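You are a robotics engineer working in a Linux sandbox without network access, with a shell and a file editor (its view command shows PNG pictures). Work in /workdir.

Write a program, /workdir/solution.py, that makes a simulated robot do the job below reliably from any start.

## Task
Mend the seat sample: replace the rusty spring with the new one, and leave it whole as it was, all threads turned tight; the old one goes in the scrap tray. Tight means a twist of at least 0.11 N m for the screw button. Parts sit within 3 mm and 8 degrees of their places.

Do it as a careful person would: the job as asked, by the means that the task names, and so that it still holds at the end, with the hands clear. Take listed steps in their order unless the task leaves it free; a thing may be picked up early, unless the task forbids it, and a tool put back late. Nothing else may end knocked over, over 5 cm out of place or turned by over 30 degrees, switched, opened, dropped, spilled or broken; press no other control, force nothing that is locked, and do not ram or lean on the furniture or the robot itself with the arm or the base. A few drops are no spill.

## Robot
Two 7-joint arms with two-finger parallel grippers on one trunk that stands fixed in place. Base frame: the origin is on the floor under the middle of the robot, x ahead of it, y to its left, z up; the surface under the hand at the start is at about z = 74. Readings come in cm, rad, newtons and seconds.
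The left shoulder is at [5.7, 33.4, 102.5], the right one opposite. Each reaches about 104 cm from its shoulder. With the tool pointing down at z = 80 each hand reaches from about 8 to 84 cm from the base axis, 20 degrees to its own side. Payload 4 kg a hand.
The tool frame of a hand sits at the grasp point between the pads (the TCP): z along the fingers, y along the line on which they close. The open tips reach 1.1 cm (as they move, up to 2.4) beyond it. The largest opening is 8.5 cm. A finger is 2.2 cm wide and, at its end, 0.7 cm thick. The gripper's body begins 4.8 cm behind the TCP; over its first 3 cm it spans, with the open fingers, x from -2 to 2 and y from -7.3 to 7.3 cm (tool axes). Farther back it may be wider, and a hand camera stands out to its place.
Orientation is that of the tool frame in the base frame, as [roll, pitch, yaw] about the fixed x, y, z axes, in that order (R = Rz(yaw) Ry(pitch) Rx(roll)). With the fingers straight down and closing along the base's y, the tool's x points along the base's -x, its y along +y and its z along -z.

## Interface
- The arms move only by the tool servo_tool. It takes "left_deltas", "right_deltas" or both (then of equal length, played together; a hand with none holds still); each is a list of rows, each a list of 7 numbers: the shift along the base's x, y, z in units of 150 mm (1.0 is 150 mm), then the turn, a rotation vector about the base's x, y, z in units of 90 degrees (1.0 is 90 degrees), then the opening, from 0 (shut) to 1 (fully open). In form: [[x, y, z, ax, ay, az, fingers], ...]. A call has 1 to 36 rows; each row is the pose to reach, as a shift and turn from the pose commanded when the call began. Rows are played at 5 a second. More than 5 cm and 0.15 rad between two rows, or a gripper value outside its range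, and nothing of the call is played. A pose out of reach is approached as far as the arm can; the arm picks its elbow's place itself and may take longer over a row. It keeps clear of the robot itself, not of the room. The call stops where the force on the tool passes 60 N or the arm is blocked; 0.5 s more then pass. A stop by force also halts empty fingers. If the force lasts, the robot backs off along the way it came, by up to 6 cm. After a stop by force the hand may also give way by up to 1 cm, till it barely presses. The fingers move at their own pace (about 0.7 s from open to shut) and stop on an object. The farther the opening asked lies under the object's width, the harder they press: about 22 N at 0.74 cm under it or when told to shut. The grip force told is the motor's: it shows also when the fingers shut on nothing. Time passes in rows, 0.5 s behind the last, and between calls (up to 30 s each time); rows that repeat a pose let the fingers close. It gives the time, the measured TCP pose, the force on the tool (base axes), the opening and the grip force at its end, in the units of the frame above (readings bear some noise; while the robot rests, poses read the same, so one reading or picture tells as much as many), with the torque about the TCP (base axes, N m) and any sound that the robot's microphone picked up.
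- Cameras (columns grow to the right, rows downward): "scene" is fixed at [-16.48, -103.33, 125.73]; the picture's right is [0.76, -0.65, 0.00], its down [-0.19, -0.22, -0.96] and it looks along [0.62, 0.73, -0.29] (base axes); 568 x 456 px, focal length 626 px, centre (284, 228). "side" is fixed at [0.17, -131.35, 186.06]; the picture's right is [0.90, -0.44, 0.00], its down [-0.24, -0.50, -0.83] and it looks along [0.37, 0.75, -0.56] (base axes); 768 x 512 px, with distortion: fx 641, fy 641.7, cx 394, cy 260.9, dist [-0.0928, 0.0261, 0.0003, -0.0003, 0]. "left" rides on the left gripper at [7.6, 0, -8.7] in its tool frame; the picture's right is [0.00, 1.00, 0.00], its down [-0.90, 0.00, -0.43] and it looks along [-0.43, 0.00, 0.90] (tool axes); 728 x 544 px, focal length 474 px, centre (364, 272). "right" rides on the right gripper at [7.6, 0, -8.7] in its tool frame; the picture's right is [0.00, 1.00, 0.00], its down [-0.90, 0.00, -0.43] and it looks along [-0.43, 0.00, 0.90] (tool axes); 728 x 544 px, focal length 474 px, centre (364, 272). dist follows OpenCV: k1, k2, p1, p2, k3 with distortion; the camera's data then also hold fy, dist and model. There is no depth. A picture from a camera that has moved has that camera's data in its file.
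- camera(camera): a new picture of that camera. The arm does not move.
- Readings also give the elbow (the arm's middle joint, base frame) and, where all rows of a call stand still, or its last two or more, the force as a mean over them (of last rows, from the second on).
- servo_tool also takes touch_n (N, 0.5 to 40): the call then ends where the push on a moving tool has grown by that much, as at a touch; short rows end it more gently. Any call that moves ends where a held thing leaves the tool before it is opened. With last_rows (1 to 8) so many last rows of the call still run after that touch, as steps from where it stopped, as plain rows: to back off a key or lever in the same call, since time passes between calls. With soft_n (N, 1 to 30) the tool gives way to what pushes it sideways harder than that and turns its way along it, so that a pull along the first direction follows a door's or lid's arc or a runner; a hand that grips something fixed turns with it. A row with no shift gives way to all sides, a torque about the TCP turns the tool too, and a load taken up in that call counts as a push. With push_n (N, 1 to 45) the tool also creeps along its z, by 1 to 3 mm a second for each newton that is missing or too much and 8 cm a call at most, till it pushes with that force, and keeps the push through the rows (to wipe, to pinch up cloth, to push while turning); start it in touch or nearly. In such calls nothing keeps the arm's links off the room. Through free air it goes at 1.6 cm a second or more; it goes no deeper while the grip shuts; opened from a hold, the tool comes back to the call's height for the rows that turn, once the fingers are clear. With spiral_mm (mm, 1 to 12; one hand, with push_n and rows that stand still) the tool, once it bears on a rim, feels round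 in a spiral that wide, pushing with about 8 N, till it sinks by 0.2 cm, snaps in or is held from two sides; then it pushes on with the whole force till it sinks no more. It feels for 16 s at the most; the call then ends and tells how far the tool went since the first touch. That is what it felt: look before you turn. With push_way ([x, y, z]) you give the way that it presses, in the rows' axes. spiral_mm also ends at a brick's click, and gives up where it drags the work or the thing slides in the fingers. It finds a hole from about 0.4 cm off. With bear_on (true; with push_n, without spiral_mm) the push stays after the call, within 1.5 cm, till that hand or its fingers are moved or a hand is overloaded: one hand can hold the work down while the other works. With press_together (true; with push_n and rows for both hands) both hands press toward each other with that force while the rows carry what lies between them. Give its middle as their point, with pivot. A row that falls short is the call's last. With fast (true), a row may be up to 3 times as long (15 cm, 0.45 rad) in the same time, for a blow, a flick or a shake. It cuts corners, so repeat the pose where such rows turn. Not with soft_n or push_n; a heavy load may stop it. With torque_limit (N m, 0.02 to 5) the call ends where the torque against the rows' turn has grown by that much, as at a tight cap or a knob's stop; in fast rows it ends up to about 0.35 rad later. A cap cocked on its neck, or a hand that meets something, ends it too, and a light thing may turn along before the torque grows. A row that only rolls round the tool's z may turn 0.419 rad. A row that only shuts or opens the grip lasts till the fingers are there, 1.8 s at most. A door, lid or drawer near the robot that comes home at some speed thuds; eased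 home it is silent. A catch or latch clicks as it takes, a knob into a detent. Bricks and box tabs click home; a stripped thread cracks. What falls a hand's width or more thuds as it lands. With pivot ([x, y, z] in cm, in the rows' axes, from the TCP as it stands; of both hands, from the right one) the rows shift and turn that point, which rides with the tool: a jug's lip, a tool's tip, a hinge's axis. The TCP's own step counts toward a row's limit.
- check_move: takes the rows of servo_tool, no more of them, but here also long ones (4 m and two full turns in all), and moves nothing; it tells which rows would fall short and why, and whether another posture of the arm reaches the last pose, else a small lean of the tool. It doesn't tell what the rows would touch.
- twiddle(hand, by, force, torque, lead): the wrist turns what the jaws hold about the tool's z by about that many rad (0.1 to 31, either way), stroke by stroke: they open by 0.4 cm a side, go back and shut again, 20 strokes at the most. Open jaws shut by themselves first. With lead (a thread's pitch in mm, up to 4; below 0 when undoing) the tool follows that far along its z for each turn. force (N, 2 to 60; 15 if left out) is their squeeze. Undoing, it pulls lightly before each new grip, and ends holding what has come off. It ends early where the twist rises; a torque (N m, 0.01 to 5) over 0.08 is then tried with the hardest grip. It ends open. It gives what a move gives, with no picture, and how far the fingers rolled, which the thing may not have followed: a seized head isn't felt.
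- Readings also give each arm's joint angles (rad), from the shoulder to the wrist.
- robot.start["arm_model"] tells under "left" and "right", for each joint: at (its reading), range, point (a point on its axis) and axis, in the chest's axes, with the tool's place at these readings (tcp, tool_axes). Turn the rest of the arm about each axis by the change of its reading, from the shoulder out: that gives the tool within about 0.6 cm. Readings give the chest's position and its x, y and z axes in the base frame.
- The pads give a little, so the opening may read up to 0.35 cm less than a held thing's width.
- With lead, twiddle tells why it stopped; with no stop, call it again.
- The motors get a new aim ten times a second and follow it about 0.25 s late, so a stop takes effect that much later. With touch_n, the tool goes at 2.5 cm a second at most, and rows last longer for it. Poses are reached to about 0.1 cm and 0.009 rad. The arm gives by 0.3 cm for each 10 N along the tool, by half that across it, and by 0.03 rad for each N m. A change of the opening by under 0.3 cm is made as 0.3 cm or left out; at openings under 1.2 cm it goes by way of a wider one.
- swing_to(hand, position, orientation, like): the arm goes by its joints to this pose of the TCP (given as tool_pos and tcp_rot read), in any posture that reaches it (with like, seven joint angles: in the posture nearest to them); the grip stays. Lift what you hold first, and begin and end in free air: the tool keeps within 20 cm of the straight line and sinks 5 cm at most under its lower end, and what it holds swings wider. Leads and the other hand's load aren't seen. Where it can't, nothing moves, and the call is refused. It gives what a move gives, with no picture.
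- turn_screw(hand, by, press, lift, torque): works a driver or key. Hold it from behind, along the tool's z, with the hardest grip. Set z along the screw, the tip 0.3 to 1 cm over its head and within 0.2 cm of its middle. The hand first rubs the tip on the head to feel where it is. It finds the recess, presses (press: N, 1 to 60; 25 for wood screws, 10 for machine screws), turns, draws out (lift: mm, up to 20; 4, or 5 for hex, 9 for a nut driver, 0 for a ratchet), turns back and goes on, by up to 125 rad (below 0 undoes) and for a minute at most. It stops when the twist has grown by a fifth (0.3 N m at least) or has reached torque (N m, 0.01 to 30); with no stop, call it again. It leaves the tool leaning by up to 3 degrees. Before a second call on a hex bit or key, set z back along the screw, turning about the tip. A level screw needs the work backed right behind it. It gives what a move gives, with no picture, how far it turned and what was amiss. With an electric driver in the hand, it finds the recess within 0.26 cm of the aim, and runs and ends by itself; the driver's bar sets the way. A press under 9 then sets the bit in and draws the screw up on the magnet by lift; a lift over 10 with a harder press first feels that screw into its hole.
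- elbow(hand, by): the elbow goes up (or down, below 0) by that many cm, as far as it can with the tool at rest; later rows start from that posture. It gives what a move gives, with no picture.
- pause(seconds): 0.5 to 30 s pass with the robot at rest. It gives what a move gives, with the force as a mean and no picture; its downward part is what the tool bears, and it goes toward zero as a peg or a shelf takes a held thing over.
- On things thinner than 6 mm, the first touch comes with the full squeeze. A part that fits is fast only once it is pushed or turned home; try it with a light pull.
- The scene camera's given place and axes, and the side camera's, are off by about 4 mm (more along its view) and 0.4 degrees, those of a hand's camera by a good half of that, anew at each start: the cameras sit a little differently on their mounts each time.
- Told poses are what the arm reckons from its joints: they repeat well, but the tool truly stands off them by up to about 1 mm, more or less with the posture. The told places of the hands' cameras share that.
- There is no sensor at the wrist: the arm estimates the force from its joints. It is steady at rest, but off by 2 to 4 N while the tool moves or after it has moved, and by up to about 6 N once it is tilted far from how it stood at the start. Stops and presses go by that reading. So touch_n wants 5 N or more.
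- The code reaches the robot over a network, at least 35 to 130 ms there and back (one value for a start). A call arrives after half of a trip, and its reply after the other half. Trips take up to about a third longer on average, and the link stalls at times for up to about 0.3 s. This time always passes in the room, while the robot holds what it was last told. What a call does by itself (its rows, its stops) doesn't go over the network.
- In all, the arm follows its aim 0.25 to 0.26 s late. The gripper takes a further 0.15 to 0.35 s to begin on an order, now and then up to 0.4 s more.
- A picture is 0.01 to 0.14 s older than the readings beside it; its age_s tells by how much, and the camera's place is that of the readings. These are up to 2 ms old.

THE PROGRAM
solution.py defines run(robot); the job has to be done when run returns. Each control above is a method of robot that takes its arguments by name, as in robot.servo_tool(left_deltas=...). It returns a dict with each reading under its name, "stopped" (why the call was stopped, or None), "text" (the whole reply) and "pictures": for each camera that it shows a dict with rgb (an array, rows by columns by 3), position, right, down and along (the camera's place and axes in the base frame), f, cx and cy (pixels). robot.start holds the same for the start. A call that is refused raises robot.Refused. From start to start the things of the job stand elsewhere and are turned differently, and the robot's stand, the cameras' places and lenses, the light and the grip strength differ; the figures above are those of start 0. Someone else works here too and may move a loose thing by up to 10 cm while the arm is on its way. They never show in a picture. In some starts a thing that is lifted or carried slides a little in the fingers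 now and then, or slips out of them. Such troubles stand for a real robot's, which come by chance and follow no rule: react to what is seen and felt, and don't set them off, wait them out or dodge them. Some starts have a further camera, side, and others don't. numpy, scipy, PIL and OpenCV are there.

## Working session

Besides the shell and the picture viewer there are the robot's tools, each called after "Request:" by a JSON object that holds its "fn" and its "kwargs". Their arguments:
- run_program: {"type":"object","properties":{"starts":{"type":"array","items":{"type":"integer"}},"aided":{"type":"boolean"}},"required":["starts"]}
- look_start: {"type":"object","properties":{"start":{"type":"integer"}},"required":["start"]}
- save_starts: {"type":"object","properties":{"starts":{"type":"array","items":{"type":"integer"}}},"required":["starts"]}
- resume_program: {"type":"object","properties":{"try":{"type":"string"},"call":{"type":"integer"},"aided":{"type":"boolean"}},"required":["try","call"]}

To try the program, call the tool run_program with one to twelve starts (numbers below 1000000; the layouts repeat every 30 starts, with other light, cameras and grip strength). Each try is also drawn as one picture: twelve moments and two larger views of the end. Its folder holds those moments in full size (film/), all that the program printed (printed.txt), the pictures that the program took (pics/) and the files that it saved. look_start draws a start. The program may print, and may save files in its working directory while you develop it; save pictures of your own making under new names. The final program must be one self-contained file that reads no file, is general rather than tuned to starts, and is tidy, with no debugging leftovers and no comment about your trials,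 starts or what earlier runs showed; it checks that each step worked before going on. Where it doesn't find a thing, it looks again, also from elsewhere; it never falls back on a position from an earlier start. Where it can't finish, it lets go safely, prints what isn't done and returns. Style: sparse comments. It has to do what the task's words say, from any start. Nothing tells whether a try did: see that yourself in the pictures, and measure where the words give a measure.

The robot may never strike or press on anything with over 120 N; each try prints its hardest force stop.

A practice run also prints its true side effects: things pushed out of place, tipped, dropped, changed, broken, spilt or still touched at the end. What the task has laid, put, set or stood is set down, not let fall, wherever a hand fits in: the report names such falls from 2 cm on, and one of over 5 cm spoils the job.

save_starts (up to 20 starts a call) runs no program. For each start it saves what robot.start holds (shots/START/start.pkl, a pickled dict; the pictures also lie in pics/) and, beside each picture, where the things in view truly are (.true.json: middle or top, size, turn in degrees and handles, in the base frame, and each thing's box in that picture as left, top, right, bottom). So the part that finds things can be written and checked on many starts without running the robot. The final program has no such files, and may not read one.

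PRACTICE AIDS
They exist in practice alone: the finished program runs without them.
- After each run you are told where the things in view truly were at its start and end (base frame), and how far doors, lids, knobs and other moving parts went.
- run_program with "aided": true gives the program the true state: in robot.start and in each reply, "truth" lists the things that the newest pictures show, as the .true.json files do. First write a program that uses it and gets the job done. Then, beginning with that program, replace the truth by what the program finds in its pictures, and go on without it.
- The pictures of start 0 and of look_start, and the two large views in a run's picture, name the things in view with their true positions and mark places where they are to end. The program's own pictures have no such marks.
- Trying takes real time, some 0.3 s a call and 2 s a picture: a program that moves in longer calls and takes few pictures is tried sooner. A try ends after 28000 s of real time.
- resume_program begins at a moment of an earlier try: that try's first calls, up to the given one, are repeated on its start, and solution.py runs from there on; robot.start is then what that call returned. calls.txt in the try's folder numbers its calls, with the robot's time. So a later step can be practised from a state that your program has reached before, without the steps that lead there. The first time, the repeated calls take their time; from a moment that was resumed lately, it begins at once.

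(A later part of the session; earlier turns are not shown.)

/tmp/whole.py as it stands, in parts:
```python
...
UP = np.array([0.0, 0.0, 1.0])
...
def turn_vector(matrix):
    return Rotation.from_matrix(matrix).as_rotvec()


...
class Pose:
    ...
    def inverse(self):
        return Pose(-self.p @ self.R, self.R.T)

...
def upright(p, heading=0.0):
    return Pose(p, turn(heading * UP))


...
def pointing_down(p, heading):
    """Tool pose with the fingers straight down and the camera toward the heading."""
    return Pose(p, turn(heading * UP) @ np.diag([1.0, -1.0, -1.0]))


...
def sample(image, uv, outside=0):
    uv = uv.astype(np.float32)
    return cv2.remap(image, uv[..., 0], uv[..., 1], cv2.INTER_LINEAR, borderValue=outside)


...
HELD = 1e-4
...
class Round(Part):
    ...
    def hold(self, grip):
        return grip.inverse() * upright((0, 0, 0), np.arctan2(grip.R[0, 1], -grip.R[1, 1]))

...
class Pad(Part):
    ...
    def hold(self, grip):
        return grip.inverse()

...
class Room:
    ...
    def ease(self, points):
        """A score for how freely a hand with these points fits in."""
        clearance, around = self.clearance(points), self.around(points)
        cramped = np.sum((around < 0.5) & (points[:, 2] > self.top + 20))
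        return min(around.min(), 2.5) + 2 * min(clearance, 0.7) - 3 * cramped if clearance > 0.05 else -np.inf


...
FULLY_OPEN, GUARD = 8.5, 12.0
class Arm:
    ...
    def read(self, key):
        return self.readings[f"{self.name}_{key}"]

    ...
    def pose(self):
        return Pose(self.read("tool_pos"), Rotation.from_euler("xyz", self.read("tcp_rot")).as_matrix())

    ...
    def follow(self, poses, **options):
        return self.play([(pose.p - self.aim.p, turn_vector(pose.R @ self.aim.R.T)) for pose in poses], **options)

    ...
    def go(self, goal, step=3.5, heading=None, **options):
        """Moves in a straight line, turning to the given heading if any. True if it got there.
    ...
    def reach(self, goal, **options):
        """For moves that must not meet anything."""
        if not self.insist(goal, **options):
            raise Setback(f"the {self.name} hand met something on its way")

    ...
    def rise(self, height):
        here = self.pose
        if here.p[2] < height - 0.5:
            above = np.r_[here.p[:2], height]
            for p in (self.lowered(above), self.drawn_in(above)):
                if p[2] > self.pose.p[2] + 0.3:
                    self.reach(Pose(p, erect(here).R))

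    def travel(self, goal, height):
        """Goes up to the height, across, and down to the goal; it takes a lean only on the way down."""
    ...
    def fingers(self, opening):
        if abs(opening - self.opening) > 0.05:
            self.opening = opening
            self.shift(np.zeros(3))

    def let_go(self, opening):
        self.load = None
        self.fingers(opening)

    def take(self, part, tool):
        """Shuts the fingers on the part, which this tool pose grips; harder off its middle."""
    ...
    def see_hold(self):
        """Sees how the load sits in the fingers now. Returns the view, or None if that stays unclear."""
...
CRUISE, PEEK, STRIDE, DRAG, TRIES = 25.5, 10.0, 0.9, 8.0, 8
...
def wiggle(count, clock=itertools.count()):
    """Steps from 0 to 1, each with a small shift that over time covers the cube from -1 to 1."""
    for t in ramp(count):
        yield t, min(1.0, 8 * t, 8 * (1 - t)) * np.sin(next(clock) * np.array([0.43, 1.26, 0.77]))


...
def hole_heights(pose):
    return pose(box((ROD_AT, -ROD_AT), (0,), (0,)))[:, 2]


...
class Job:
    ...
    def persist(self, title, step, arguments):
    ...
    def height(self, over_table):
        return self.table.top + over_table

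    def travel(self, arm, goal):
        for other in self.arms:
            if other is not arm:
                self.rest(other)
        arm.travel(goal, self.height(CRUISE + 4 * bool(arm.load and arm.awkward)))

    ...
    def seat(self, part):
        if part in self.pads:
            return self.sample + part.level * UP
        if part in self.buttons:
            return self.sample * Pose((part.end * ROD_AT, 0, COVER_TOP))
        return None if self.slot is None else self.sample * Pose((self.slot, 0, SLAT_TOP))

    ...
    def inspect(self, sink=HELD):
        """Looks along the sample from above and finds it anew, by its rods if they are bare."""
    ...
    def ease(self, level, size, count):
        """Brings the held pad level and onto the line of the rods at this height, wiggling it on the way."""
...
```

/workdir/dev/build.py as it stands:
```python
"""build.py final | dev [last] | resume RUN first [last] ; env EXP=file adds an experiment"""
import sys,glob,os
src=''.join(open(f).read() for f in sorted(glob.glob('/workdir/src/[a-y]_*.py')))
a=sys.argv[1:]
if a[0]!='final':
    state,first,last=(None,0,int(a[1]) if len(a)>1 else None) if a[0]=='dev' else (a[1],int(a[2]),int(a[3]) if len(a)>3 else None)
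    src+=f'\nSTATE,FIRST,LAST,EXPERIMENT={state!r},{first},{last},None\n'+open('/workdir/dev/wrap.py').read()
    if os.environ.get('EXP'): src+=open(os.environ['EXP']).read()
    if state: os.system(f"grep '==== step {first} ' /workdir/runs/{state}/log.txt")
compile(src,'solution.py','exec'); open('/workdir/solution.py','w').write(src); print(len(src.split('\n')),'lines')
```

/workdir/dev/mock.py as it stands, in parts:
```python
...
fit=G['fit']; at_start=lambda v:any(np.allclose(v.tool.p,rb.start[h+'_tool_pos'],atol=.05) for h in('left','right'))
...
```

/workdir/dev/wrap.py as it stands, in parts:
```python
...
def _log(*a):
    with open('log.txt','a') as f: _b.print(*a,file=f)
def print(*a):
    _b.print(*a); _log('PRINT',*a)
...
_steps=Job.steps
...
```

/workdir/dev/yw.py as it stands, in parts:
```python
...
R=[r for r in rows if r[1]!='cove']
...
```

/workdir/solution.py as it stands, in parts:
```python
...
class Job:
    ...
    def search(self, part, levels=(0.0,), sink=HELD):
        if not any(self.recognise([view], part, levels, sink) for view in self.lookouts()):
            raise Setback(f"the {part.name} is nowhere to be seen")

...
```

```bash
cd /workdir
cat dev/x6.py | head -30; cat > dev/x7.py <<'E'

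def _fh(self,view,start,opening):
    return fit([view],start,self.model,(HELD,0.1,0.5,0.005,0.1,0.02,0.002),(32,)+self.reaches,self.middle,min(1.0,(opening-0.05)/self.width))
def EXPERIMENT(job):
    steps=_steps(job); arm=job.left
    for s in steps[FIRST:4]:
        if not job.persist(*s): return
    rng=np.random.default_rng(int(abs(job.sample.p[0]*1e4+job.sample.p[1]*1e3)))
    K=[('base',0,0,0,.75,0)]*2+[('dx',d,0,0,.75,0) for d in(.05,-.05,.1,-.1)]+[('dy',0,d,0,.75,0) for d in(.06,-.06)]+[('yaw',0,0,d,.75,0) for d in(.014,-.014)]+[('sq',0,0,0,s,0) for s in(.55,.55,.95,.95)]+[('wig',0,0,0,.75,.05)]*2
    for k,pad in((4,job.pads[2]),(5,job.pads[1]),(6,job.pads[0])):
        _log(f'==== trials {pad.name}')
        for i,j in enumerate(rng.permutation(len(K))):
            tag,dx,dy,dyaw,sq,wig=K[j]
            try:
                if i%8==0:
                    job.inspect(); _log('OUTLINE',job.sample.inverse()(pad.pose.p)[:2].round(3))
                    arm.fingers(6.4); job.travel(arm,job.seat(pad)*pointing_down(pad.grip+3*UP,0.0))
                pad.pose=job.seat(pad); tool=pad.pose*pointing_down(pad.grip,0.0)
                arm.reach(tool,step=0.5); pad.squeeze=sq; arm.take(pad,tool); hold0=arm.hold; w,gf=arm.width,arm.read('gripper_force')
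                off=lambda z,x=0,y=0:pad.pose*upright((dx+x,dy+y,z),dyaw)*pointing_down(pad.grip,0.0)
                if dx or dy or dyaw: arm.follow([off(0)])
                res=[];z0=0
                for z in(.9,1.8,.9):
                    arm.follow([off(z0+t*(z-z0),wig*x,wig*y) for t,(x,y,_) in wiggle(12 if wig else 3)],touch_n=GUARD); z0=z
                    arm.see_hold(); lag=hole_heights(arm.pose*arm.hold)-job.height(pad.level+z)
                    res.append(f"{lag[0]:.2f},{lag[1]:.2f},{np.degrees(turn_vector(arm.hold.R@np.diag([1,-1,-1])))[2]:.2f}")
                    if abs(lag[0]-lag[1])>1.2:
                        h=hole_heights(arm.pose*arm.hold)-job.table.top; back=h.min() if len(res)<3 else h.max()
                        H=arm.hold; l2=job.ease(max(back,pad.level),0.0,4)-back; res.append(f"U:{l2[0]:.2f},{l2[1]:.2f}"); break
                _log('TRIAL',pad.name[:4],tag,dx,dy,dyaw,sq,wig,w,gf,' '.join(res))
                arm.go(tool,step=0.4,touch_n=GUARD); arm.let_go(6.4)
            except Setback as e:
                _log('TRIAL-FAIL',pad.name[:4],tag,sq,e)
                if pad.astray: pad.pose,pad.astray=job.seat(pad),None
                arm.let_go(6.4)
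        pad.squeeze=.75; pad.pose=job.seat(pad); arm.rise(job.height(CRUISE))
        if k<6 and not job.persist(*steps[k]): return
E
EXP=dev/x7.py python3 dev/build.py dev && cat dev/mock.py | head -40
```

```text
# own tumbles of the round parts
import random as _r
def _tumble(job,part):
    arm=job.arm_for(part); job.fetch(arm,part)
    spot=job.free_spot(arm,job.spring,job.sample.p+(_r.uniform(-12,5),_r.uniform(-10,25),0))
    job.travel(arm,spot*pointing_down((0,0,_r.uniform(9,14)),0.0))
    a=_r.choice([-1,1])*_r.uniform(.7,1.0); tool=arm.aim*pitched(a)
    if not arm.reaches(tool) or tool((0,0,-31))[1]>job.sample.p[1]+28: tool=arm.aim*pitched(-a)
    home=arm.aim; arm.go(tool); p=arm.pose*arm.hold; arm.let_go(part.wide+1); part.lose(p); arm.go(home+6*UP)
    _log('PRINT DROP',part.name,p.p)
    for k in range(4):
        try: job.gather(); _log('PRINT GATHERED',part.name,part.pose.p); break
        except (Setback,job.left.robot.Refused) as e: _log('PRINT gather:',e)
    else: return False
    _TRUTH.clear(); arm.look(); return True
def EXPERIMENT(job):
    _r.seed(round(job.left.readings['left_tool_pos'][0]*100)+SEED); steps=job.steps()
    job.persist(*steps[0])
    for k in range(2):
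        if not _tumble(job,job.spring): return
    job.persist(*steps[2])
    for k in range(3):
        if not _tumble(job,job.buttons[1]): return
SEED=0
1934 lines
"""dry run of solution.py against a crude mock: catches python errors and refused rows only"""
import pickle,sys,os,numpy as np,shutil
from scipy.spatial.transform import Rotation as Ro
S=int(sys.argv[1]) if len(sys.argv)>1 else 0; chaos=float(sys.argv[2]) if len(sys.argv)>2 else 0
rng=np.random.default_rng(int(sys.argv[3]) if len(sys.argv)>3 else 0)
shutil.rmtree('/tmp/mock',ignore_errors=True); os.makedirs('/tmp/mock'); os.chdir('/tmp/mock')
G={'__name__':'sol'}; import types; m=types.ModuleType('sol'); sys.modules['sol']=m; G=m.__dict__
exec(compile(open('/workdir/solution.py').read(),'/workdir/solution.py','exec'),G)
class Rb:
    class Refused(Exception): pass
    def __init__(s):
        s.start=pickle.load(open(f'/workdir/shots/{S}/start.pkl','rb')); s.r={k:v for k,v in s.start.items() if k not in('pictures','arm_model')}; s.moved=0; s.turns=0; s.n=0
    def R(s,h): return Ro.from_euler('xyz',s.r[h+'_tcp_rot']).as_matrix()
    def reply(s,stop=None): s.n+=1; return dict(s.r,stopped=stop,text='')
    def servo_tool(s,left_deltas=None,right_deltas=None,**o):
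        h='left' if left_deltas else 'right'; D=np.array(left_deltas or right_deltas); assert len(D)<=36,len(D)
        d=np.diff(np.r_[np.zeros((1,7)),D],axis=0); assert np.linalg.norm(d[:,:3],axis=1).max()*15<=5 and 0<=D[:,6].min() and D[:,6].max()<=1
        a=np.linalg.norm(d[:,3:6],axis=1).max()*np.pi/2; assert a<=.15 or (a<=.419 and abs(d[:,3:5]).max()<1e-3),a
        job=JOB[0]; arm=getattr(job,h); p=np.array(s.r[h+'_tool_pos']); sh=D[-1,:3]*15; stop=None; roll=D[-1,5]*np.pi/2
        part=arm.load
        if part and 'button' in part.name and abs(p[2]-95.6)<.8 and abs(abs(p[1]-job.sample.p[1])-12.8)<1:
            if abs(roll)>.1: part.mock=getattr(part,'mock',0)+roll/6.283
            if getattr(part,'mock',0)<-.1 and 'torque_limit' in o: stop='torque'; part.mock=-.1
            if getattr(part,'mock',0)<6 and abs(sh[2])>.2 and abs(sh[2])<.35 and len(D)==1: sh=sh*0
        if o.get('touch_n') and not part and p[2]+sh[2]<74+G['finger_reach'](D[-1,6]*8.5): sh[2]=74+G['finger_reach'](0)-p[2]; stop='touch'
        if o.get('touch_n') and rng.random()<chaos: sh*=.5; stop='touch'
        b0=arm.bearing(p); s.r[h+'_tool_pos']=list(p+sh); s.r[h+'_tcp_rot']=list(Ro.from_matrix(Ro.from_rotvec(D[-1,3:6]*np.pi/2).as_matrix()@s.R(h)).as_euler('xyz'))
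        q=list(s.r[h+'_joint angles']); q[6]+=-arm.side*(roll-(arm.bearing(p+sh)-b0)); s.r[h+'_joint angles']=q
        s.r[h+'_gripper_width']=D[-1,6]*8.5+(.6 if part and rng.random()>chaos/10 else 0); s.r['time']+=.2*len(D)+.6; s.r[h+'_gripper_force']=10*(s.r[h+'_gripper_width']>D[-1,6]*8.5+.1)
        if arm.slack(p+sh)<-.3: print('mock: beyond reach',h,(p+sh).round(1))
        return s.reply(stop)
    def swing_to(s,hand,position,orientation,like): s.r[hand+'_tool_pos']=position; s.r[hand+'_tcp_rot']=orientation; s.r[hand+'_joint angles']=like; s.start[hand+'_swung']=1; return s.reply()
    def elbow(s,hand,by): return s.reply()
    def pause(s,**k): return s.reply()
    def twiddle(s,hand,**k): s.r[hand+'_gripper_width']=4.6; return dict(s.reply('twist'),text='stopped: the twist at the wrist rose to the torque asked for')
    def camera(s,camera):
        p=dict(s.start['pictures'][camera]); R0=Ro.from_euler('xyz',s.start[camera+'_tcp_rot']).as_matrix(); R=s.R(camera)@R0.T
        p['position']=R@(np.array(p['position'])-s.start[camera+'_tool_pos'])+s.r[camera+'_tool_pos']
        for k in('right','down','along'): p[k]=R@np.array(p[k])
        return dict(s.reply(),pictures={camera:p})
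```

```bash
cd /workdir && timeout 550 python3 dev/mock.py 1 0 0 2>&1 | tail -5; grep -c TRIAL /tmp/mock/log.txt; grep -E 'TRIAL|Trace|Error' /tmp/mock/log.txt | head -5
```

```text
mock done 2809 2307
48
TRIAL soft yaw 0 0 0.014 0.75 0 4.700000000000003 0 0.00,0.00,0.00 0.00,0.00,-0.00 0.00,0.00,0.00
TRIAL soft dx -0.1 0 0 0.75 0 4.700000000000003 0 0.00,0.00,-0.00 0.00,0.00,-0.00 0.00,0.00,0.00
TRIAL soft sq 0 0 0 0.55 0 4.900000000000003 0 0.00,0.00,-0.00 0.00,0.00,-0.00 0.00,0.00,0.00
TRIAL soft dy 0 -0.06 0 0.75 0 4.700000000000003 0 0.00,0.00,-0.00 0.00,0.00,-0.00 0.00,0.00,0.00
TRIAL soft base 0 0 0 0.75 0 4.700000000000003 0 0.00,0.00,-0.00 0.00,0.00,-0.00 0.00,0.00,0.00
```

Request:
{"fn": "run_program", "kwargs": {"starts": [137,138,139,140,143,122,124,130], "aided": true}}

```text
start 137: the program ran to its end; ended at 1164 s after 1077 calls; force stops 0; side effects: none; picture: runs/032_start137/film.png
truly, at the start (base frame, cm): frame block middle [60.5, 21.3, 77.9], turned -90.0 degrees; frame block middle [60.5, -4.3, 77.9], turned -90.0 degrees; seat slat middle [60.5, 8.5, 80.1], turned -90.0 degrees; spring middle [60.5, 16.6, 83.2], turned -90.0 degrees; spring middle [50.0, 29.2, 77.0], turned 113.0 degrees; spring middle [60.5, 5.8, 83.2], turned -90.0 degrees; spring middle [60.5, 0.4, 83.2], turned -90.0 degrees; edge foam block middle [60.5, 21.3, 83.2], turned -90.0 degrees; edge foam block middle [60.5, -4.3, 83.2], turned -90.0 degrees; felt pad middle [60.5, 8.5, 86.8], turned -90.0 degrees; firm foam pad middle [60.5, 8.5, 88.3], turned -90.0 degrees; soft foam pad middle [60.5, 8.5, 90.0], turned -90.0 degrees; cover pad middle [60.5, 8.5, 91.7], turned -90.0 degrees; screw button middle [60.5, 21.3, 93.4], turned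 -90.0 degrees; screw button middle [60.5, -4.3, 93.4], turned -90.0 degrees; rusty spring middle [60.5, 11.2, 83.2], turned -90.0 degrees
truly, at the end (base frame, cm): frame block middle [60.5, 21.3, 77.9], turned -90.0 degrees; frame block middle [60.5, -4.3, 77.9], turned -90.0 degrees; seat slat middle [60.5, 8.5, 80.1], turned -90.0 degrees; spring middle [60.5, 16.6, 83.2], turned -90.0 degrees; spring middle [50.0, 29.2, 77.0], turned 113.0 degrees; spring middle [60.5, 5.8, 83.2], turned -90.0 degrees; spring middle [60.5, 0.4, 83.2], turned -90.0 degrees; edge foam block middle [60.5, 21.3, 83.2], turned -90.0 degrees; edge foam block middle [60.4, -4.3, 83.2], turned -90.0 degrees; felt pad middle [60.5, 8.6, 86.8], turned -90.0 degrees; firm foam pad middle [46.1, 8.0, 78.3], turned -90.0 degrees; soft foam pad middle [46.1, 8.1, 76.6], turned -90.0 degrees; cover pad middle [46.0, 8.1, 74.9], turned -90.0 degrees; screw button middle [60.9, 34.0, 74.9], turned -2.0 degrees; screw button middle [61.9, -17.9, 74.9], turned -42.0 degrees; rusty spring middle [60.5, 11.2, 83.2], turned -90.0 degrees

start 138: the program ran to its end; ended at 1260 s after 1144 calls; force stops 0; side effects: none; picture: runs/032_start138/film.png
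truly, at the start (base frame, cm): frame block middle [65.5, 21.3, 77.9], turned -90.0 degrees; frame block middle [65.5, -4.3, 77.9], turned -90.0 degrees; seat slat middle [65.5, 8.5, 80.1], turned -90.0 degrees; spring middle [65.5, 16.6, 83.2], turned -90.0 degrees; spring middle [52.1, 17.4, 77.0], turned 67.0 degrees; spring middle [65.5, 5.8, 83.2], turned -90.0 degrees; spring middle [65.5, 0.4, 83.2], turned -90.0 degrees; edge foam block middle [65.5, 21.3, 83.2], turned -90.0 degrees; edge foam block middle [65.5, -4.3, 83.2], turned -90.0 degrees; felt pad middle [65.5, 8.5, 86.8], turned -90.0 degrees; firm foam pad middle [65.5, 8.5, 88.3], turned -90.0 degrees; soft foam pad middle [65.5, 8.5, 90.0], turned -90.0 degrees; cover pad middle [65.5, 8.5, 91.7], turned -90.0 degrees; screw button middle [65.5, 21.3, 93.4], turned -90.0 degrees; screw button middle [65.5, -4.3, 93.4], turned -90.0 degrees; rusty spring middle [65.5, 11.2, 83.2], turned -90.0 degrees
truly, at the end (base frame, cm): frame block middle [65.5, 21.3, 77.9], turned -90.0 degrees; frame block middle [65.5, -4.3, 77.9], turned -90.0 degrees; seat slat middle [65.5, 8.5, 80.1], turned -90.0 degrees; spring middle [65.5, 16.6, 83.2], turned -90.0 degrees; spring middle [52.1, 17.4, 77.0], turned 67.0 degrees; spring middle [65.5, 5.8, 83.2], turned -90.0 degrees; spring middle [65.5, 0.4, 83.2], turned -90.0 degrees; edge foam block middle [65.5, 21.3, 83.2], turned -90.0 degrees; edge foam block middle [65.4, -4.4, 83.2], turned -90.0 degrees; felt pad middle [65.5, 8.5, 86.8], turned -90.0 degrees; firm foam pad middle [73.4, 34.0, 78.3], turned 165.0 degrees; soft foam pad middle [73.3, 34.0, 76.6], turned 165.0 degrees; cover pad middle [73.0, 34.1, 74.9], turned 165.0 degrees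; screw button middle [53.0, 27.2, 74.9], turned -63.0 degrees; screw button middle [66.0, -17.0, 74.9], turned -42.0 degrees; rusty spring middle [65.5, 11.2, 83.2], turned -90.0 degrees
Trying to take off the soft foam pad: the soft foam pad sticks on the rods and slips in the fingers

start 139: the program ran to its end; ended at 1268 s after 1082 calls; force stops 0; side effects: none; picture: runs/032_start139/film.png
truly, at the start (base frame, cm): frame block middle [60.5, 21.3, 77.9], turned -90.0 degrees; frame block middle [60.5, -4.3, 77.9], turned -90.0 degrees; seat slat middle [60.5, 8.5, 80.1], turned -90.0 degrees; spring middle [60.5, 16.6, 83.2], turned -90.0 degrees; spring middle [43.6, 19.3, 77.0], turned 129.0 degrees; spring middle [60.5, 5.8, 83.2], turned -90.0 degrees; spring middle [60.5, 0.4, 83.2], turned -90.0 degrees; edge foam block middle [60.5, 21.3, 83.2], turned -90.0 degrees; edge foam block middle [60.5, -4.3, 83.2], turned -90.0 degrees; felt pad middle [60.5, 8.5, 86.8], turned -90.0 degrees; firm foam pad middle [60.5, 8.5, 88.3], turned -90.0 degrees; soft foam pad middle [60.5, 8.5, 90.0], turned -90.0 degrees; cover pad middle [60.5, 8.5, 91.7], turned -90.0 degrees; screw button middle [60.5, 21.3, 93.4], turned -90.0 degrees; screw button middle [60.5, -4.3, 93.4], turned -90.0 degrees; rusty spring middle [60.5, 11.2, 83.2], turned -90.0 degrees
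truly, at the end (base frame, cm): frame block middle [60.5, 21.3, 77.9], turned -90.0 degrees; frame block middle [60.5, -4.3, 77.9], turned -90.0 degrees; seat slat middle [60.5, 8.5, 80.1], turned -90.0 degrees; spring middle [60.5, 16.6, 83.2], turned -90.0 degrees; spring middle [43.6, 19.3, 77.0], turned 129.0 degrees; spring middle [60.5, 5.8, 83.2], turned -90.0 degrees; spring middle [60.5, 0.4, 83.2], turned -90.0 degrees; edge foam block middle [60.5, 21.3, 83.2], turned -90.0 degrees; edge foam block middle [60.4, -4.4, 83.2], turned -90.0 degrees; felt pad middle [60.5, 8.6, 86.8], turned -90.0 degrees; firm foam pad middle [59.1, 35.1, 78.3], turned -180.0 degrees; soft foam pad middle [59.1, 35.1, 76.6], turned -180.0 degrees; cover pad middle [59.0, 35.0, 74.9], turned 180.0 degrees; screw button middle [73.9, 22.0, 74.9], turned -30.0 degrees; screw button middle [61.1, -16.9, 74.9], turned -43.0 degrees; rusty spring middle [60.5, 11.2, 83.2], turned -90.0 degrees
Trying to take off the soft foam pad: the soft foam pad sticks on the rods and slips in the fingers

start 140: the program ran to its end; ended at 1160 s after 1080 calls; force stops 0; side effects: none; picture: runs/032_start140/film.png
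truly, at the start (base frame, cm): frame block middle [60.5, 21.3, 77.9], turned -90.0 degrees; frame block middle [60.5, -4.3, 77.9], turned -90.0 degrees; seat slat middle [60.5, 8.5, 80.1], turned -90.0 degrees; spring middle [60.5, 16.6, 83.2], turned -90.0 degrees; spring middle [47.7, 19.4, 77.0], turned -122.0 degrees; spring middle [60.5, 5.8, 83.2], turned -90.0 degrees; spring middle [60.5, 0.4, 83.2], turned -90.0 degrees; edge foam block middle [60.5, 21.3, 83.2], turned -90.0 degrees; edge foam block middle [60.5, -4.3, 83.2], turned -90.0 degrees; felt pad middle [60.5, 8.5, 86.8], turned -90.0 degrees; firm foam pad middle [60.5, 8.5, 88.3], turned -90.0 degrees; soft foam pad middle [60.5, 8.5, 90.0], turned -90.0 degrees; cover pad middle [60.5, 8.5, 91.7], turned -90.0 degrees; screw button middle [60.5, 21.3, 93.4], turned -90.0 degrees; screw button middle [60.5, -4.3, 93.4], turned -90.0 degrees; rusty spring middle [60.5, 11.2, 83.2], turned -90.0 degrees
truly, at the end (base frame, cm): frame block middle [60.5, 21.3, 77.9], turned -90.0 degrees; frame block middle [60.5, -4.3, 77.9], turned -90.0 degrees; seat slat middle [60.5, 8.5, 80.1], turned -90.0 degrees; spring middle [60.5, 16.6, 83.2], turned -90.0 degrees; spring middle [47.7, 19.4, 77.0], turned -122.0 degrees; spring middle [60.5, 5.8, 83.2], turned -90.0 degrees; spring middle [60.5, 0.4, 83.2], turned -90.0 degrees; edge foam block middle [60.5, 21.4, 83.2], turned -90.0 degrees; edge foam block middle [60.4, -4.2, 83.2], turned -90.0 degrees; felt pad middle [60.5, 8.6, 86.8], turned -90.0 degrees; firm foam pad middle [74.0, 21.1, 78.3], turned -90.0 degrees; soft foam pad middle [74.0, 21.1, 76.6], turned -90.0 degrees; cover pad middle [74.0, 21.1, 74.9], turned -90.0 degrees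; screw button middle [60.9, 34.0, 74.9], turned 0.0 degrees; screw button middle [61.9, -18.0, 74.9], turned -43.0 degrees; rusty spring middle [60.5, 11.2, 83.2], turned -90.0 degrees

start 143: the program ran to its end; ended at 1177 s after 1079 calls; force stops 0; side effects: none; picture: runs/032_start143/film.png
truly, at the start (base frame, cm): frame block middle [60.5, 21.3, 77.9], turned -90.0 degrees; frame block middle [60.5, -4.3, 77.9], turned -90.0 degrees; seat slat middle [60.5, 8.5, 80.1], turned -90.0 degrees; spring middle [60.5, 16.6, 83.2], turned -90.0 degrees; spring middle [57.8, 35.0, 77.0], turned 144.0 degrees; spring middle [60.5, 5.8, 83.2], turned -90.0 degrees; spring middle [60.5, 0.4, 83.2], turned -90.0 degrees; edge foam block middle [60.5, 21.3, 83.2], turned -90.0 degrees; edge foam block middle [60.5, -4.3, 83.2], turned -90.0 degrees; felt pad middle [60.5, 8.5, 86.8], turned -90.0 degrees; firm foam pad middle [60.5, 8.5, 88.3], turned -90.0 degrees; soft foam pad middle [60.5, 8.5, 90.0], turned -90.0 degrees; cover pad middle [60.5, 8.5, 91.7], turned -90.0 degrees; screw button middle [60.5, 21.3, 93.4], turned -90.0 degrees; screw button middle [60.5, -4.3, 93.4], turned -90.0 degrees; rusty spring middle [60.5, 11.2, 83.2], turned -90.0 degrees
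truly, at the end (base frame, cm): frame block middle [60.5, 21.3, 77.9], turned -90.0 degrees; frame block middle [60.5, -4.3, 77.9], turned -90.0 degrees; seat slat middle [60.5, 8.5, 80.1], turned -90.0 degrees; spring middle [60.5, 16.6, 83.2], turned -90.0 degrees; spring middle [57.8, 35.0, 77.0], turned 144.0 degrees; spring middle [60.5, 5.8, 83.2], turned -90.0 degrees; spring middle [60.5, 0.4, 83.2], turned -90.0 degrees; edge foam block middle [60.4, 21.4, 83.2], turned -90.0 degrees; edge foam block middle [60.4, -4.3, 83.2], turned -90.0 degrees; felt pad middle [60.5, 8.5, 86.8], turned -90.0 degrees; firm foam pad middle [47.1, 9.0, 78.3], turned -89.0 degrees; soft foam pad middle [47.1, 9.0, 76.6], turned -89.0 degrees; cover pad middle [47.1, 9.0, 74.9], turned -90.0 degrees; screw button middle [74.0, 18.0, 74.9], turned -32.0 degrees; screw button middle [60.9, -18.0, 74.9], turned -43.0 degrees; rusty spring middle [60.5, 11.2, 83.2], turned -90.0 degrees

start 122: the program ran to its end; ended at 1342 s after 1166 calls; force stops 0; side effects: none; picture: runs/032_start122/film.png
truly, at the start (base frame, cm): frame block middle [55.5, 26.3, 77.9], turned -90.0 degrees; frame block middle [55.5, 0.7, 77.9], turned -90.0 degrees; seat slat middle [55.5, 13.5, 80.1], turned -90.0 degrees; spring middle [55.5, 21.6, 83.2], turned -90.0 degrees; spring middle [40.5, 35.1, 77.0], turned 51.0 degrees; spring middle [55.5, 10.8, 83.2], turned -90.0 degrees; spring middle [55.5, 5.4, 83.2], turned -90.0 degrees; edge foam block middle [55.5, 26.3, 83.2], turned -90.0 degrees; edge foam block middle [55.5, 0.7, 83.2], turned -90.0 degrees; felt pad middle [55.5, 13.5, 86.8], turned -90.0 degrees; firm foam pad middle [55.5, 13.5, 88.3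], turned -90.0 degrees; soft foam pad middle [55.5, 13.5, 90.0], turned -90.0 degrees; cover pad middle [55.5, 13.5, 91.7], turned -90.0 degrees; screw button middle [55.5, 26.3, 93.4], turned -90.0 degrees; screw button middle [55.5, 0.7, 93.4], turned -90.0 degrees; rusty spring middle [55.5, 16.2, 83.2], turned -90.0 degrees
truly, at the end (base frame, cm): frame block middle [55.5, 26.3, 77.9], turned -90.0 degrees; frame block middle [55.5, 0.7, 77.9], turned -90.0 degrees; seat slat middle [55.5, 13.5, 80.1], turned -90.0 degrees; spring middle [55.5, 21.6, 83.2], turned -90.0 degrees; spring middle [40.5, 35.1, 77.0], turned 51.0 degrees; spring middle [55.5, 10.8, 83.2], turned -90.0 degrees; spring middle [55.5, 5.4, 83.2], turned -90.0 degrees; edge foam block middle [55.5, 26.3, 83.2], turned -90.0 degrees; edge foam block middle [55.5, 0.6, 83.2], turned -90.0 degrees; felt pad middle [55.5, 13.5, 86.8], turned -90.0 degrees; firm foam pad middle [42.1, 12.9, 78.3], turned -90.0 degrees; soft foam pad middle [42.0, 13.0, 76.6], turned -90.0 degrees; cover pad middle [42.1, 13.1, 74.9], turned -90.0 degrees; screw button middle [55.9, 39.1, 74.9], turned -2.0 degrees; screw button middle [55.9, -12.0, 74.9], turned 50.0 degrees; rusty spring middle [55.5, 16.2, 83.2], turned -90.0 degrees

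start 124: the program ran to its end; ended at 1199 s after 1070 calls; force stops 0; side effects: none; picture: runs/032_start124/film.png
truly, at the start (base frame, cm): frame block middle [60.5, 21.3, 77.9], turned -90.0 degrees; frame block middle [60.5, -4.3, 77.9], turned -90.0 degrees; seat slat middle [60.5, 8.5, 80.1], turned -90.0 degrees; spring middle [60.5, 16.6, 83.2], turned -90.0 degrees; spring middle [53.8, 34.9, 77.0], turned -165.0 degrees; spring middle [60.5, 5.8, 83.2], turned -90.0 degrees; spring middle [60.5, 0.4, 83.2], turned -90.0 degrees; edge foam block middle [60.5, 21.3, 83.2], turned -90.0 degrees; edge foam block middle [60.5, -4.3, 83.2], turned -90.0 degrees; felt pad middle [60.5, 8.5, 86.8], turned -90.0 degrees; firm foam pad middle [60.5, 8.5, 88.3], turned -90.0 degrees; soft foam pad middle [60.5, 8.5, 90.0], turned -90.0 degrees; cover pad middle [60.5, 8.5, 91.7], turned -90.0 degrees; screw button middle [60.5, 21.3, 93.4], turned -90.0 degrees; screw button middle [60.5, -4.3, 93.4], turned -90.0 degrees; rusty spring middle [60.5, 11.2, 83.2], turned -90.0 degrees
truly, at the end (base frame, cm): frame block middle [60.5, 21.3, 77.9], turned -90.0 degrees; frame block middle [60.5, -4.3, 77.9], turned -90.0 degrees; seat slat middle [60.4, 8.5, 80.1], turned -90.0 degrees; spring middle [60.4, 16.6, 83.2], turned -90.0 degrees; spring middle [53.8, 34.9, 77.0], turned -165.0 degrees; spring middle [60.5, 5.8, 83.2], turned -90.0 degrees; spring middle [60.5, 0.4, 83.2], turned -90.0 degrees; edge foam block middle [60.5, 21.4, 83.2], turned -90.0 degrees; edge foam block middle [60.5, -4.3, 83.2], turned -90.0 degrees; felt pad middle [60.4, 8.4, 86.8], turned -90.0 degrees; firm foam pad middle [46.9, 8.9, 78.3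], turned -90.0 degrees; soft foam pad middle [47.0, 9.0, 76.6], turned -90.0 degrees; cover pad middle [47.0, 9.0, 74.9], turned -90.0 degrees; screw button middle [72.9, 27.1, 74.9], turned -4.0 degrees; screw button middle [60.9, -16.9, 74.9], turned -45.0 degrees; rusty spring middle [60.4, 11.2, 83.2], turned -90.0 degrees

start 130: the program ran to its end; ended at 1334 s after 1160 calls; force stops 0; side effects: none; picture: runs/032_start130/film.png
truly, at the start (base frame, cm): frame block middle [65.5, 21.3, 77.9], turned -90.0 degrees; frame block middle [65.5, -4.3, 77.9], turned -90.0 degrees; seat slat middle [65.5, 8.5, 80.1], turned -90.0 degrees; spring middle [65.5, 16.6, 83.2], turned -90.0 degrees; spring middle [57.1, 37.0, 77.0], turned 124.0 degrees; spring middle [65.5, 5.8, 83.2], turned -90.0 degrees; spring middle [65.5, 0.4, 83.2], turned -90.0 degrees; edge foam block middle [65.5, 21.3, 83.2], turned -90.0 degrees; edge foam block middle [65.5, -4.3, 83.2], turned -90.0 degrees; felt pad middle [65.5, 8.5, 86.8], turned -90.0 degrees; firm foam pad middle [65.5, 8.5, 88.3], turned -90.0 degrees; soft foam pad middle [65.5, 8.5, 90.0], turned -90.0 degrees; cover pad middle [65.5, 8.5, 91.7], turned -90.0 degrees; screw button middle [65.5, 21.3, 93.4], turned -90.0 degrees; screw button middle [65.5, -4.3, 93.4], turned -90.0 degrees; rusty spring middle [65.5, 11.2, 83.2], turned -90.0 degrees
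truly, at the end (base frame, cm): frame block middle [65.5, 21.3, 77.9], turned -90.0 degrees; frame block middle [65.5, -4.3, 77.9], turned -90.0 degrees; seat slat middle [65.5, 8.5, 80.1], turned -90.0 degrees; spring middle [65.5, 16.6, 83.2], turned -90.0 degrees; spring middle [57.1, 37.0, 77.0], turned 124.0 degrees; spring middle [65.5, 5.8, 83.2], turned -90.0 degrees; spring middle [65.5, 0.4, 83.2], turned -90.0 degrees; edge foam block middle [65.4, 21.4, 83.2], turned -90.0 degrees; edge foam block middle [65.4, -4.3, 83.2], turned -90.0 degrees; felt pad middle [65.5, 8.4, 86.8], turned -90.0 degrees; firm foam pad middle [52.1, 9.1, 78.3], turned -90.0 degrees; soft foam pad middle [52.0, 9.0, 76.6], turned -90.0 degrees; cover pad middle [52.0, 9.0, 74.9], turned -90.0 degrees; screw button middle [68.9, 34.1, 74.9], turned -3.0 degrees; screw button middle [68.0, -20.9, 74.9], turned -71.0 degrees; rusty spring middle [65.5, 11.2, 83.2], turned -90.0 degrees
```

```bash
cd /workdir && cp dev/final_031.py solution.py && cat > dev/tr.py <<'E'
import sys,re,glob,numpy as np,collections
T=collections.defaultdict(list);U=[];O=[]
for d in sorted(glob.glob('/workdir/runs/'+sys.argv[1]+'_*')):
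    for l in open(d+'/log.txt'):
        if l.startswith('TRIAL-FAIL'): print(d[-3:],l.strip())
        elif l.startswith('OUTLINE'): O.append(np.array(re.search(r'\[(.*)\]',l)[1].split(),float))
        elif l.startswith('TRIAL'):
            a=l.split(); res=[np.array(x.split(','),float) for x in a[10:] if not x.startswith('U')]
            U+=[(res[-1][0]-res[-1][1],)+tuple(map(float,x[2:].split(','))) for x in a[10:] if x.startswith('U')]
            up=res[:2]; dd=max((r[0]-r[1] for r in up),key=abs)
            T[(a[2],)+tuple(a[3:8]),a[1]].append((dd,np.mean(up[-1][:2]),up[-1][2],float(a[8]),float(a[9])))
for k in sorted({k for k,_ in T}):
    s=' '.join(k).ljust(26)
    for p in('soft','firm','felt'):
        v=np.array(T[k,p]); s+=f" | {p} d={v[:,0].mean():+.2f} |d|={abs(v[:,0]).mean():.2f} bad+{(v[:,0]>.5).sum()}-{(v[:,0]<-.5).sum()}/{len(v)} lag={v[:,1].mean():+.2f} w{v[:,3].mean():.2f}"
    print(s)
U=np.array(U); print('unlock n',len(U),'after |d|',np.abs(U[:,1]-U[:,2]).round(1))
O=np.array(O); print('outline-rods',O.mean(0),O.std(0))
E
python3 dev/tr.py 032
```

```text
137 TRIAL-FAIL firm dx 0.75 the firm foam pad is not in the hand
139 TRIAL-FAIL felt base 0.75 the felt pad is not in the hand
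140 TRIAL-FAIL felt wig 0.75 the felt pad is not in the hand
143 TRIAL-FAIL firm sq 0.55 the firm foam pad is not in the hand
143 TRIAL-FAIL felt sq 0.55 the felt pad is not in the hand
base 0 0 0 0.75 0          | soft d=+0.05 |d|=0.64 bad+2-2/16 lag=-0.20 w4.82 | firm d=-0.14 |d|=0.44 bad+2-3/16 lag=-0.12 w4.81 | felt d=-0.00 |d|=0.41 bad+1-2/15 lag=-0.14 w4.91
dx -0.05 0 0 0.75 0        | soft d=-0.36 |d|=0.89 bad+1-3/8 lag=-0.24 w4.80 | firm d=-0.91 |d|=1.01 bad+0-5/8 lag=-0.26 w4.84 | felt d=-0.71 |d|=0.79 bad+0-2/8 lag=-0.21 w4.91
dx -0.1 0 0 0.75 0         | soft d=-0.86 |d|=1.05 bad+0-5/8 lag=-0.28 w4.82 | firm d=-1.37 |d|=1.37 bad+0-6/8 lag=-0.35 w4.81 | felt d=-0.72 |d|=0.72 bad+0-3/8 lag=-0.23 w4.90
dx 0.05 0 0 0.75 0         | soft d=+0.37 |d|=0.37 bad+1-0/8 lag=-0.15 w4.82 | firm d=+0.59 |d|=0.75 bad+4-0/8 lag=-0.23 w4.81 | felt d=+0.25 |d|=0.59 bad+2-0/8 lag=-0.28 w4.91
dx 0.1 0 0 0.75 0          | soft d=+1.39 |d|=1.39 bad+7-0/8 lag=-0.32 w4.83 | firm d=+0.96 |d|=1.00 bad+4-0/7 lag=-0.39 w4.81 | felt d=-0.04 |d|=0.42 bad+1-0/8 lag=-0.23 w4.93
dy 0 -0.06 0 0.75 0        | soft d=+0.14 |d|=0.76 bad+2-2/8 lag=-0.20 w4.82 | firm d=+0.17 |d|=0.73 bad+2-1/8 lag=-0.20 w4.80 | felt d=-0.01 |d|=0.37 bad+1-0/8 lag=-0.20 w4.89
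dy 0 0.06 0 0.75 0         | soft d=+0.14 |d|=0.72 bad+3-2/8 lag=-0.29 w4.83 | firm d=-0.28 |d|=0.82 bad+1-3/8 lag=-0.24 w4.82 | felt d=+0.24 |d|=0.54 bad+3-0/8 lag=-0.21 w4.92
sq 0 0 0 0.55 0            | soft d=+0.15 |d|=0.57 bad+3-2/16 lag=-0.19 w4.97 | firm d=+0.15 |d|=0.36 bad+2-0/15 lag=-0.16 w4.98 | felt d=-0.08 |d|=0.42 bad+3-1/15 lag=-0.26 w5.05
sq 0 0 0 0.95 0            | soft d=+0.42 |d|=0.45 bad+4-0/16 lag=-0.17 w4.66 | firm d=-0.16 |d|=0.34 bad+1-1/16 lag=-0.18 w4.68 | felt d=-0.15 |d|=0.19 bad+0-0/16 lag=-0.22 w4.77
wig 0 0 0 0.75 0.05        | soft d=+0.33 |d|=0.33 bad+1-0/16 lag=-0.20 w4.82 | firm d=-0.19 |d|=0.19 bad+0-2/16 lag=-0.16 w4.85 | felt d=-0.16 |d|=0.28 bad+0-1/15 lag=-0.20 w4.90
yaw 0 0 -0.014 0.75 0      | soft d=+1.25 |d|=1.25 bad+8-0/8 lag=-0.26 w4.83 | firm d=+0.48 |d|=1.14 bad+6-2/8 lag=-0.29 w4.79 | felt d=+1.52 |d|=1.52 bad+8-0/8 lag=-0.33 w4.91
yaw 0 0 0.014 0.75 0       | soft d=-1.75 |d|=1.75 bad+0-8/8 lag=-0.33 w4.80 | firm d=-1.34 |d|=1.34 bad+0-8/8 lag=-0.31 w4.80 | felt d=-1.14 |d|=1.14 bad+0-6/8 lag=-0.24 w4.92
unlock n 105 after |d| [0.  0.7 1.2 1.  0.2 0.7 0.1 0.1 0.2 0.  0.2 1.9 0.1 0.1 0.1 0.1 0.1 0.1
 2.  0.2 0.8 0.3 0.1 0.4 0.2 0.  0.2 0.2 1.9 0.3 0.6 0.1 0.2 0.1 0.2 0.1
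 0.1 0.4 0.  1.7 0.1 1.1 0.  1.  0.  0.  0.3 0.1 0.2 0.1 0.2 0.1 0.4 0.3
 0.1 0.5 1.8 0.6 0.9 1.8 1.1 0.7 0.1 1.  1.1 2.1 0.2 0.6 0.1 0.  2.2 1.2
 0.6 0.  0.  1.1 0.5 1.4 0.7 0.3 0.7 0.1 0.3 0.2 0.2 0.1 0.1 0.6 0.6 0.1
 0.2 0.3 0.  0.5 0.2 0.1 1.2 0.8 1.8 0.1 0.  0.9 0.1 0.1 0.4]
outline-rods [-0.04333333  0.01895833] [0.05702095 0.04454584]
```

```bash
cd /workdir && grep -h -E 'TRIAL (soft|felt) yaw' runs/032_start{137,140,130}/log.txt | cut -c7-130; awk '/TRIAL/{if(p&&/soft yaw 0 0 0.014/){print buf; exit} buf="";p=1} {buf=buf"\n"substr($0,1,200)}' runs/032_start130/log.txt | tail -22
```

```text
soft yaw 0 0 -0.014 0.75 0 4.9 3.0 0.31,-1.00,-0.79 U:0.13,0.00
soft yaw 0 0 0.014 0.75 0 4.79 3.2 -0.74,-0.00,0.90 -1.13,0.57,0.96 U:-0.11,0.09
felt yaw 0 0 -0.014 0.75 0 4.93 5.7 -0.09,-0.58,-0.49 0.29,-0.86,-0.59 0.33,-0.80,-0.55
felt yaw 0 0 0.014 0.75 0 4.93 4.7 -0.47,0.51,0.57 -0.96,0.76,0.62 U:-0.02,-0.07
soft yaw 0 0 0.014 0.75 0 4.79 3.6 -0.80,0.31,1.03 -0.89,0.40,1.04 U:-0.11,0.18
soft yaw 0 0 -0.014 0.75 0 4.79 3.1 0.27,-0.89,-0.32 0.29,-0.84,-0.38 0.01,-0.37,-0.49
felt yaw 0 0 -0.014 0.75 0 4.97 5.4 0.03,-0.81,-0.33 0.14,-0.41,-0.60 0.52,-0.83,-0.64 U:0.16,0.03
felt yaw 0 0 0.014 0.75 0 4.93 4.8 -0.85,0.23,0.75 -0.83,0.29,0.76 -0.84,0.36,0.78
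soft yaw 0 0 0.014 0.75 0 4.84 2.4 -0.78,0.38,0.90 -1.00,0.48,0.70 U:-0.16,0.12
soft yaw 0 0 -0.014 0.75 0 4.84 3.1 -0.02,-0.39,-0.63 0.39,-0.84,-0.63 U:0.02,-0.23
felt yaw 0 0 -0.014 0.75 0 4.88 6.0 0.23,-0.70,-0.54 0.21,-0.58,-0.82 0.57,-0.77,-0.72 U:0.20,-0.35
felt yaw 0 0 0.014 0.75 0 4.88 5.9 -0.81,0.15,0.70 -0.71,0.24,0.53 -0.81,0.19,0.76
#273[465|701] l n=1 d=[ 0.   -0.02  0.02] a=[-0. -0. -0.] o=6.4  -> [65.48  8.48 91.47] h=1.57 q7=-1.89 el=19 F=[0.2, 0.6, -0.6] Tz=0.22 w=6.4 gf=0.0 
#274[466|703] l n=1 d=[0. 0. 0.] a=[0. 0. 0.] o=4.7  -> [65.49  8.48 91.52] h=1.57 q7=-1.89 el=19 F=[0.5, 0.2, 1.4] Tz=0.23 w=4.84 gf=3.1 
#275[467|704] l n=1 d=[0. 0. 0.] a=[0. 0. 0.] o=4.7  -> [65.49  8.48 91.52] h=1.57 q7=-1.89 el=19 F=[0.6, 0.1, 1.4] Tz=0.23 w=4.84 gf=2.9 
#276[468|706] l n=1 d=[0. 0. 0.] a=[0. 0. 0.] o=4.7  -> [65.49  8.48 91.52] h=1.57 q7=-1.89 el=19 F=[0.8, 0.2, 1.6] Tz=0.24 w=4.84 gf=3.4 
#277[468|708] l n=1 d=[0. 0. 0.] a=[0. 0. 0.] o=4.7  -> [65.49  8.48 91.52] h=1.57 q7=-1.89 el=19 F=[0.7, 0.1, 1.8] Tz=0.23 w=4.84 gf=2.4 
#278[469|709] l n=1 d=[0. 0. 0.] a=[0. 0. 0.] o=4.7  -> [65.49  8.49 91.52] h=1.57 q7=-1.89 el=19 F=[0.7, 0.2, 1.7] Tz=0.21 w=4.84 gf=2.4 
#279[470|711] l n=1 d=[-0.   -0.03 -0.01] a=[ 0.   -0.    0.01] o=4.7  -> [65.49  8.38 91.53] h=1.58 q7=-1.90 el=19 F=[0.6, 0.8, 0.2] Tz=0.14 w=4.84 gf=2.7 
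     H soft foam pad [0.02 0.01 1.53] tilt 0 
#280[471|714] l n=3 d=[-0.    0.02  0.89] a=[ 0. -0.  0.] o=4.7 {'touch_n': 12.0} -> [65.51  8.4  92.37] h=1.58 q7=-1.91 el=19 F=[1.6, 1.4, -1.8] Tz=0.04 w=4.84 gf=2.4 
#281 pic left
     T soft foam pad (65.5, 8.5, 90.8) -90.0 3 89.2
     fit_held soft foam pad hold=[-0.03 -0.02  2.51] rot=[-0.   -2.25  0.9 ] world=[65.5   8.35 89.86] h=89.84 tilt=2.61 m=0.94 s=0.28
#282[473|719] l n=3 d=[-0.01  0.02  0.91] a=[0. 0. 0.] o=4.7 {'touch_n': 12.0} -> [65.48  8.43 93.32] h=1.58 q7=-1.91 el=19 F=[2.4, 0.4, -0.5] Tz=-0.1 w=4.76 gf=3.3 
     H soft foam pad [0.07 0.02 1.62] tilt 4 CHANGED
#283 pic left
     T soft foam pad (65.5, 8.5, 91.6) -90.0 4 89.9
     fit_held soft foam pad hold=[-0.05 -0.02  2.62] rot=[ 0.01 -3.32  0.7 ] world=[65.45  8.38 90.7 ] h=89.89 tilt=3.32 m=0.95 s=0.29
#284[475|723] l n=4 d=[ 0.02 -0.09 -0.73] a=[ 0.06 -0.   -0.  ] o=4.7 {'touch_n': 12.0} -> [65.46  8.33 92.57] h=1.58 q7=-1.93 el=18 F=[2.6, 1.7, -0.9] Tz=0.04 w=4.76 gf=3.1 
#285 pic left
     T soft foam pad (65.5, 8.5, 90.8) -90.0 1 89.7
     fit_held soft foam pad hold=[-0.06 -0.02  2.63] rot=[ 0.02 -4.01  0.65] world=[65.46  8.42 89.94] h=89.80 tilt=0.72 m=0.95 s=0.29
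     ease soft to 16.00 size 0.0 lag [-0.16  0.12] slip 0.29 pitch -4.0 gf 3.1
```

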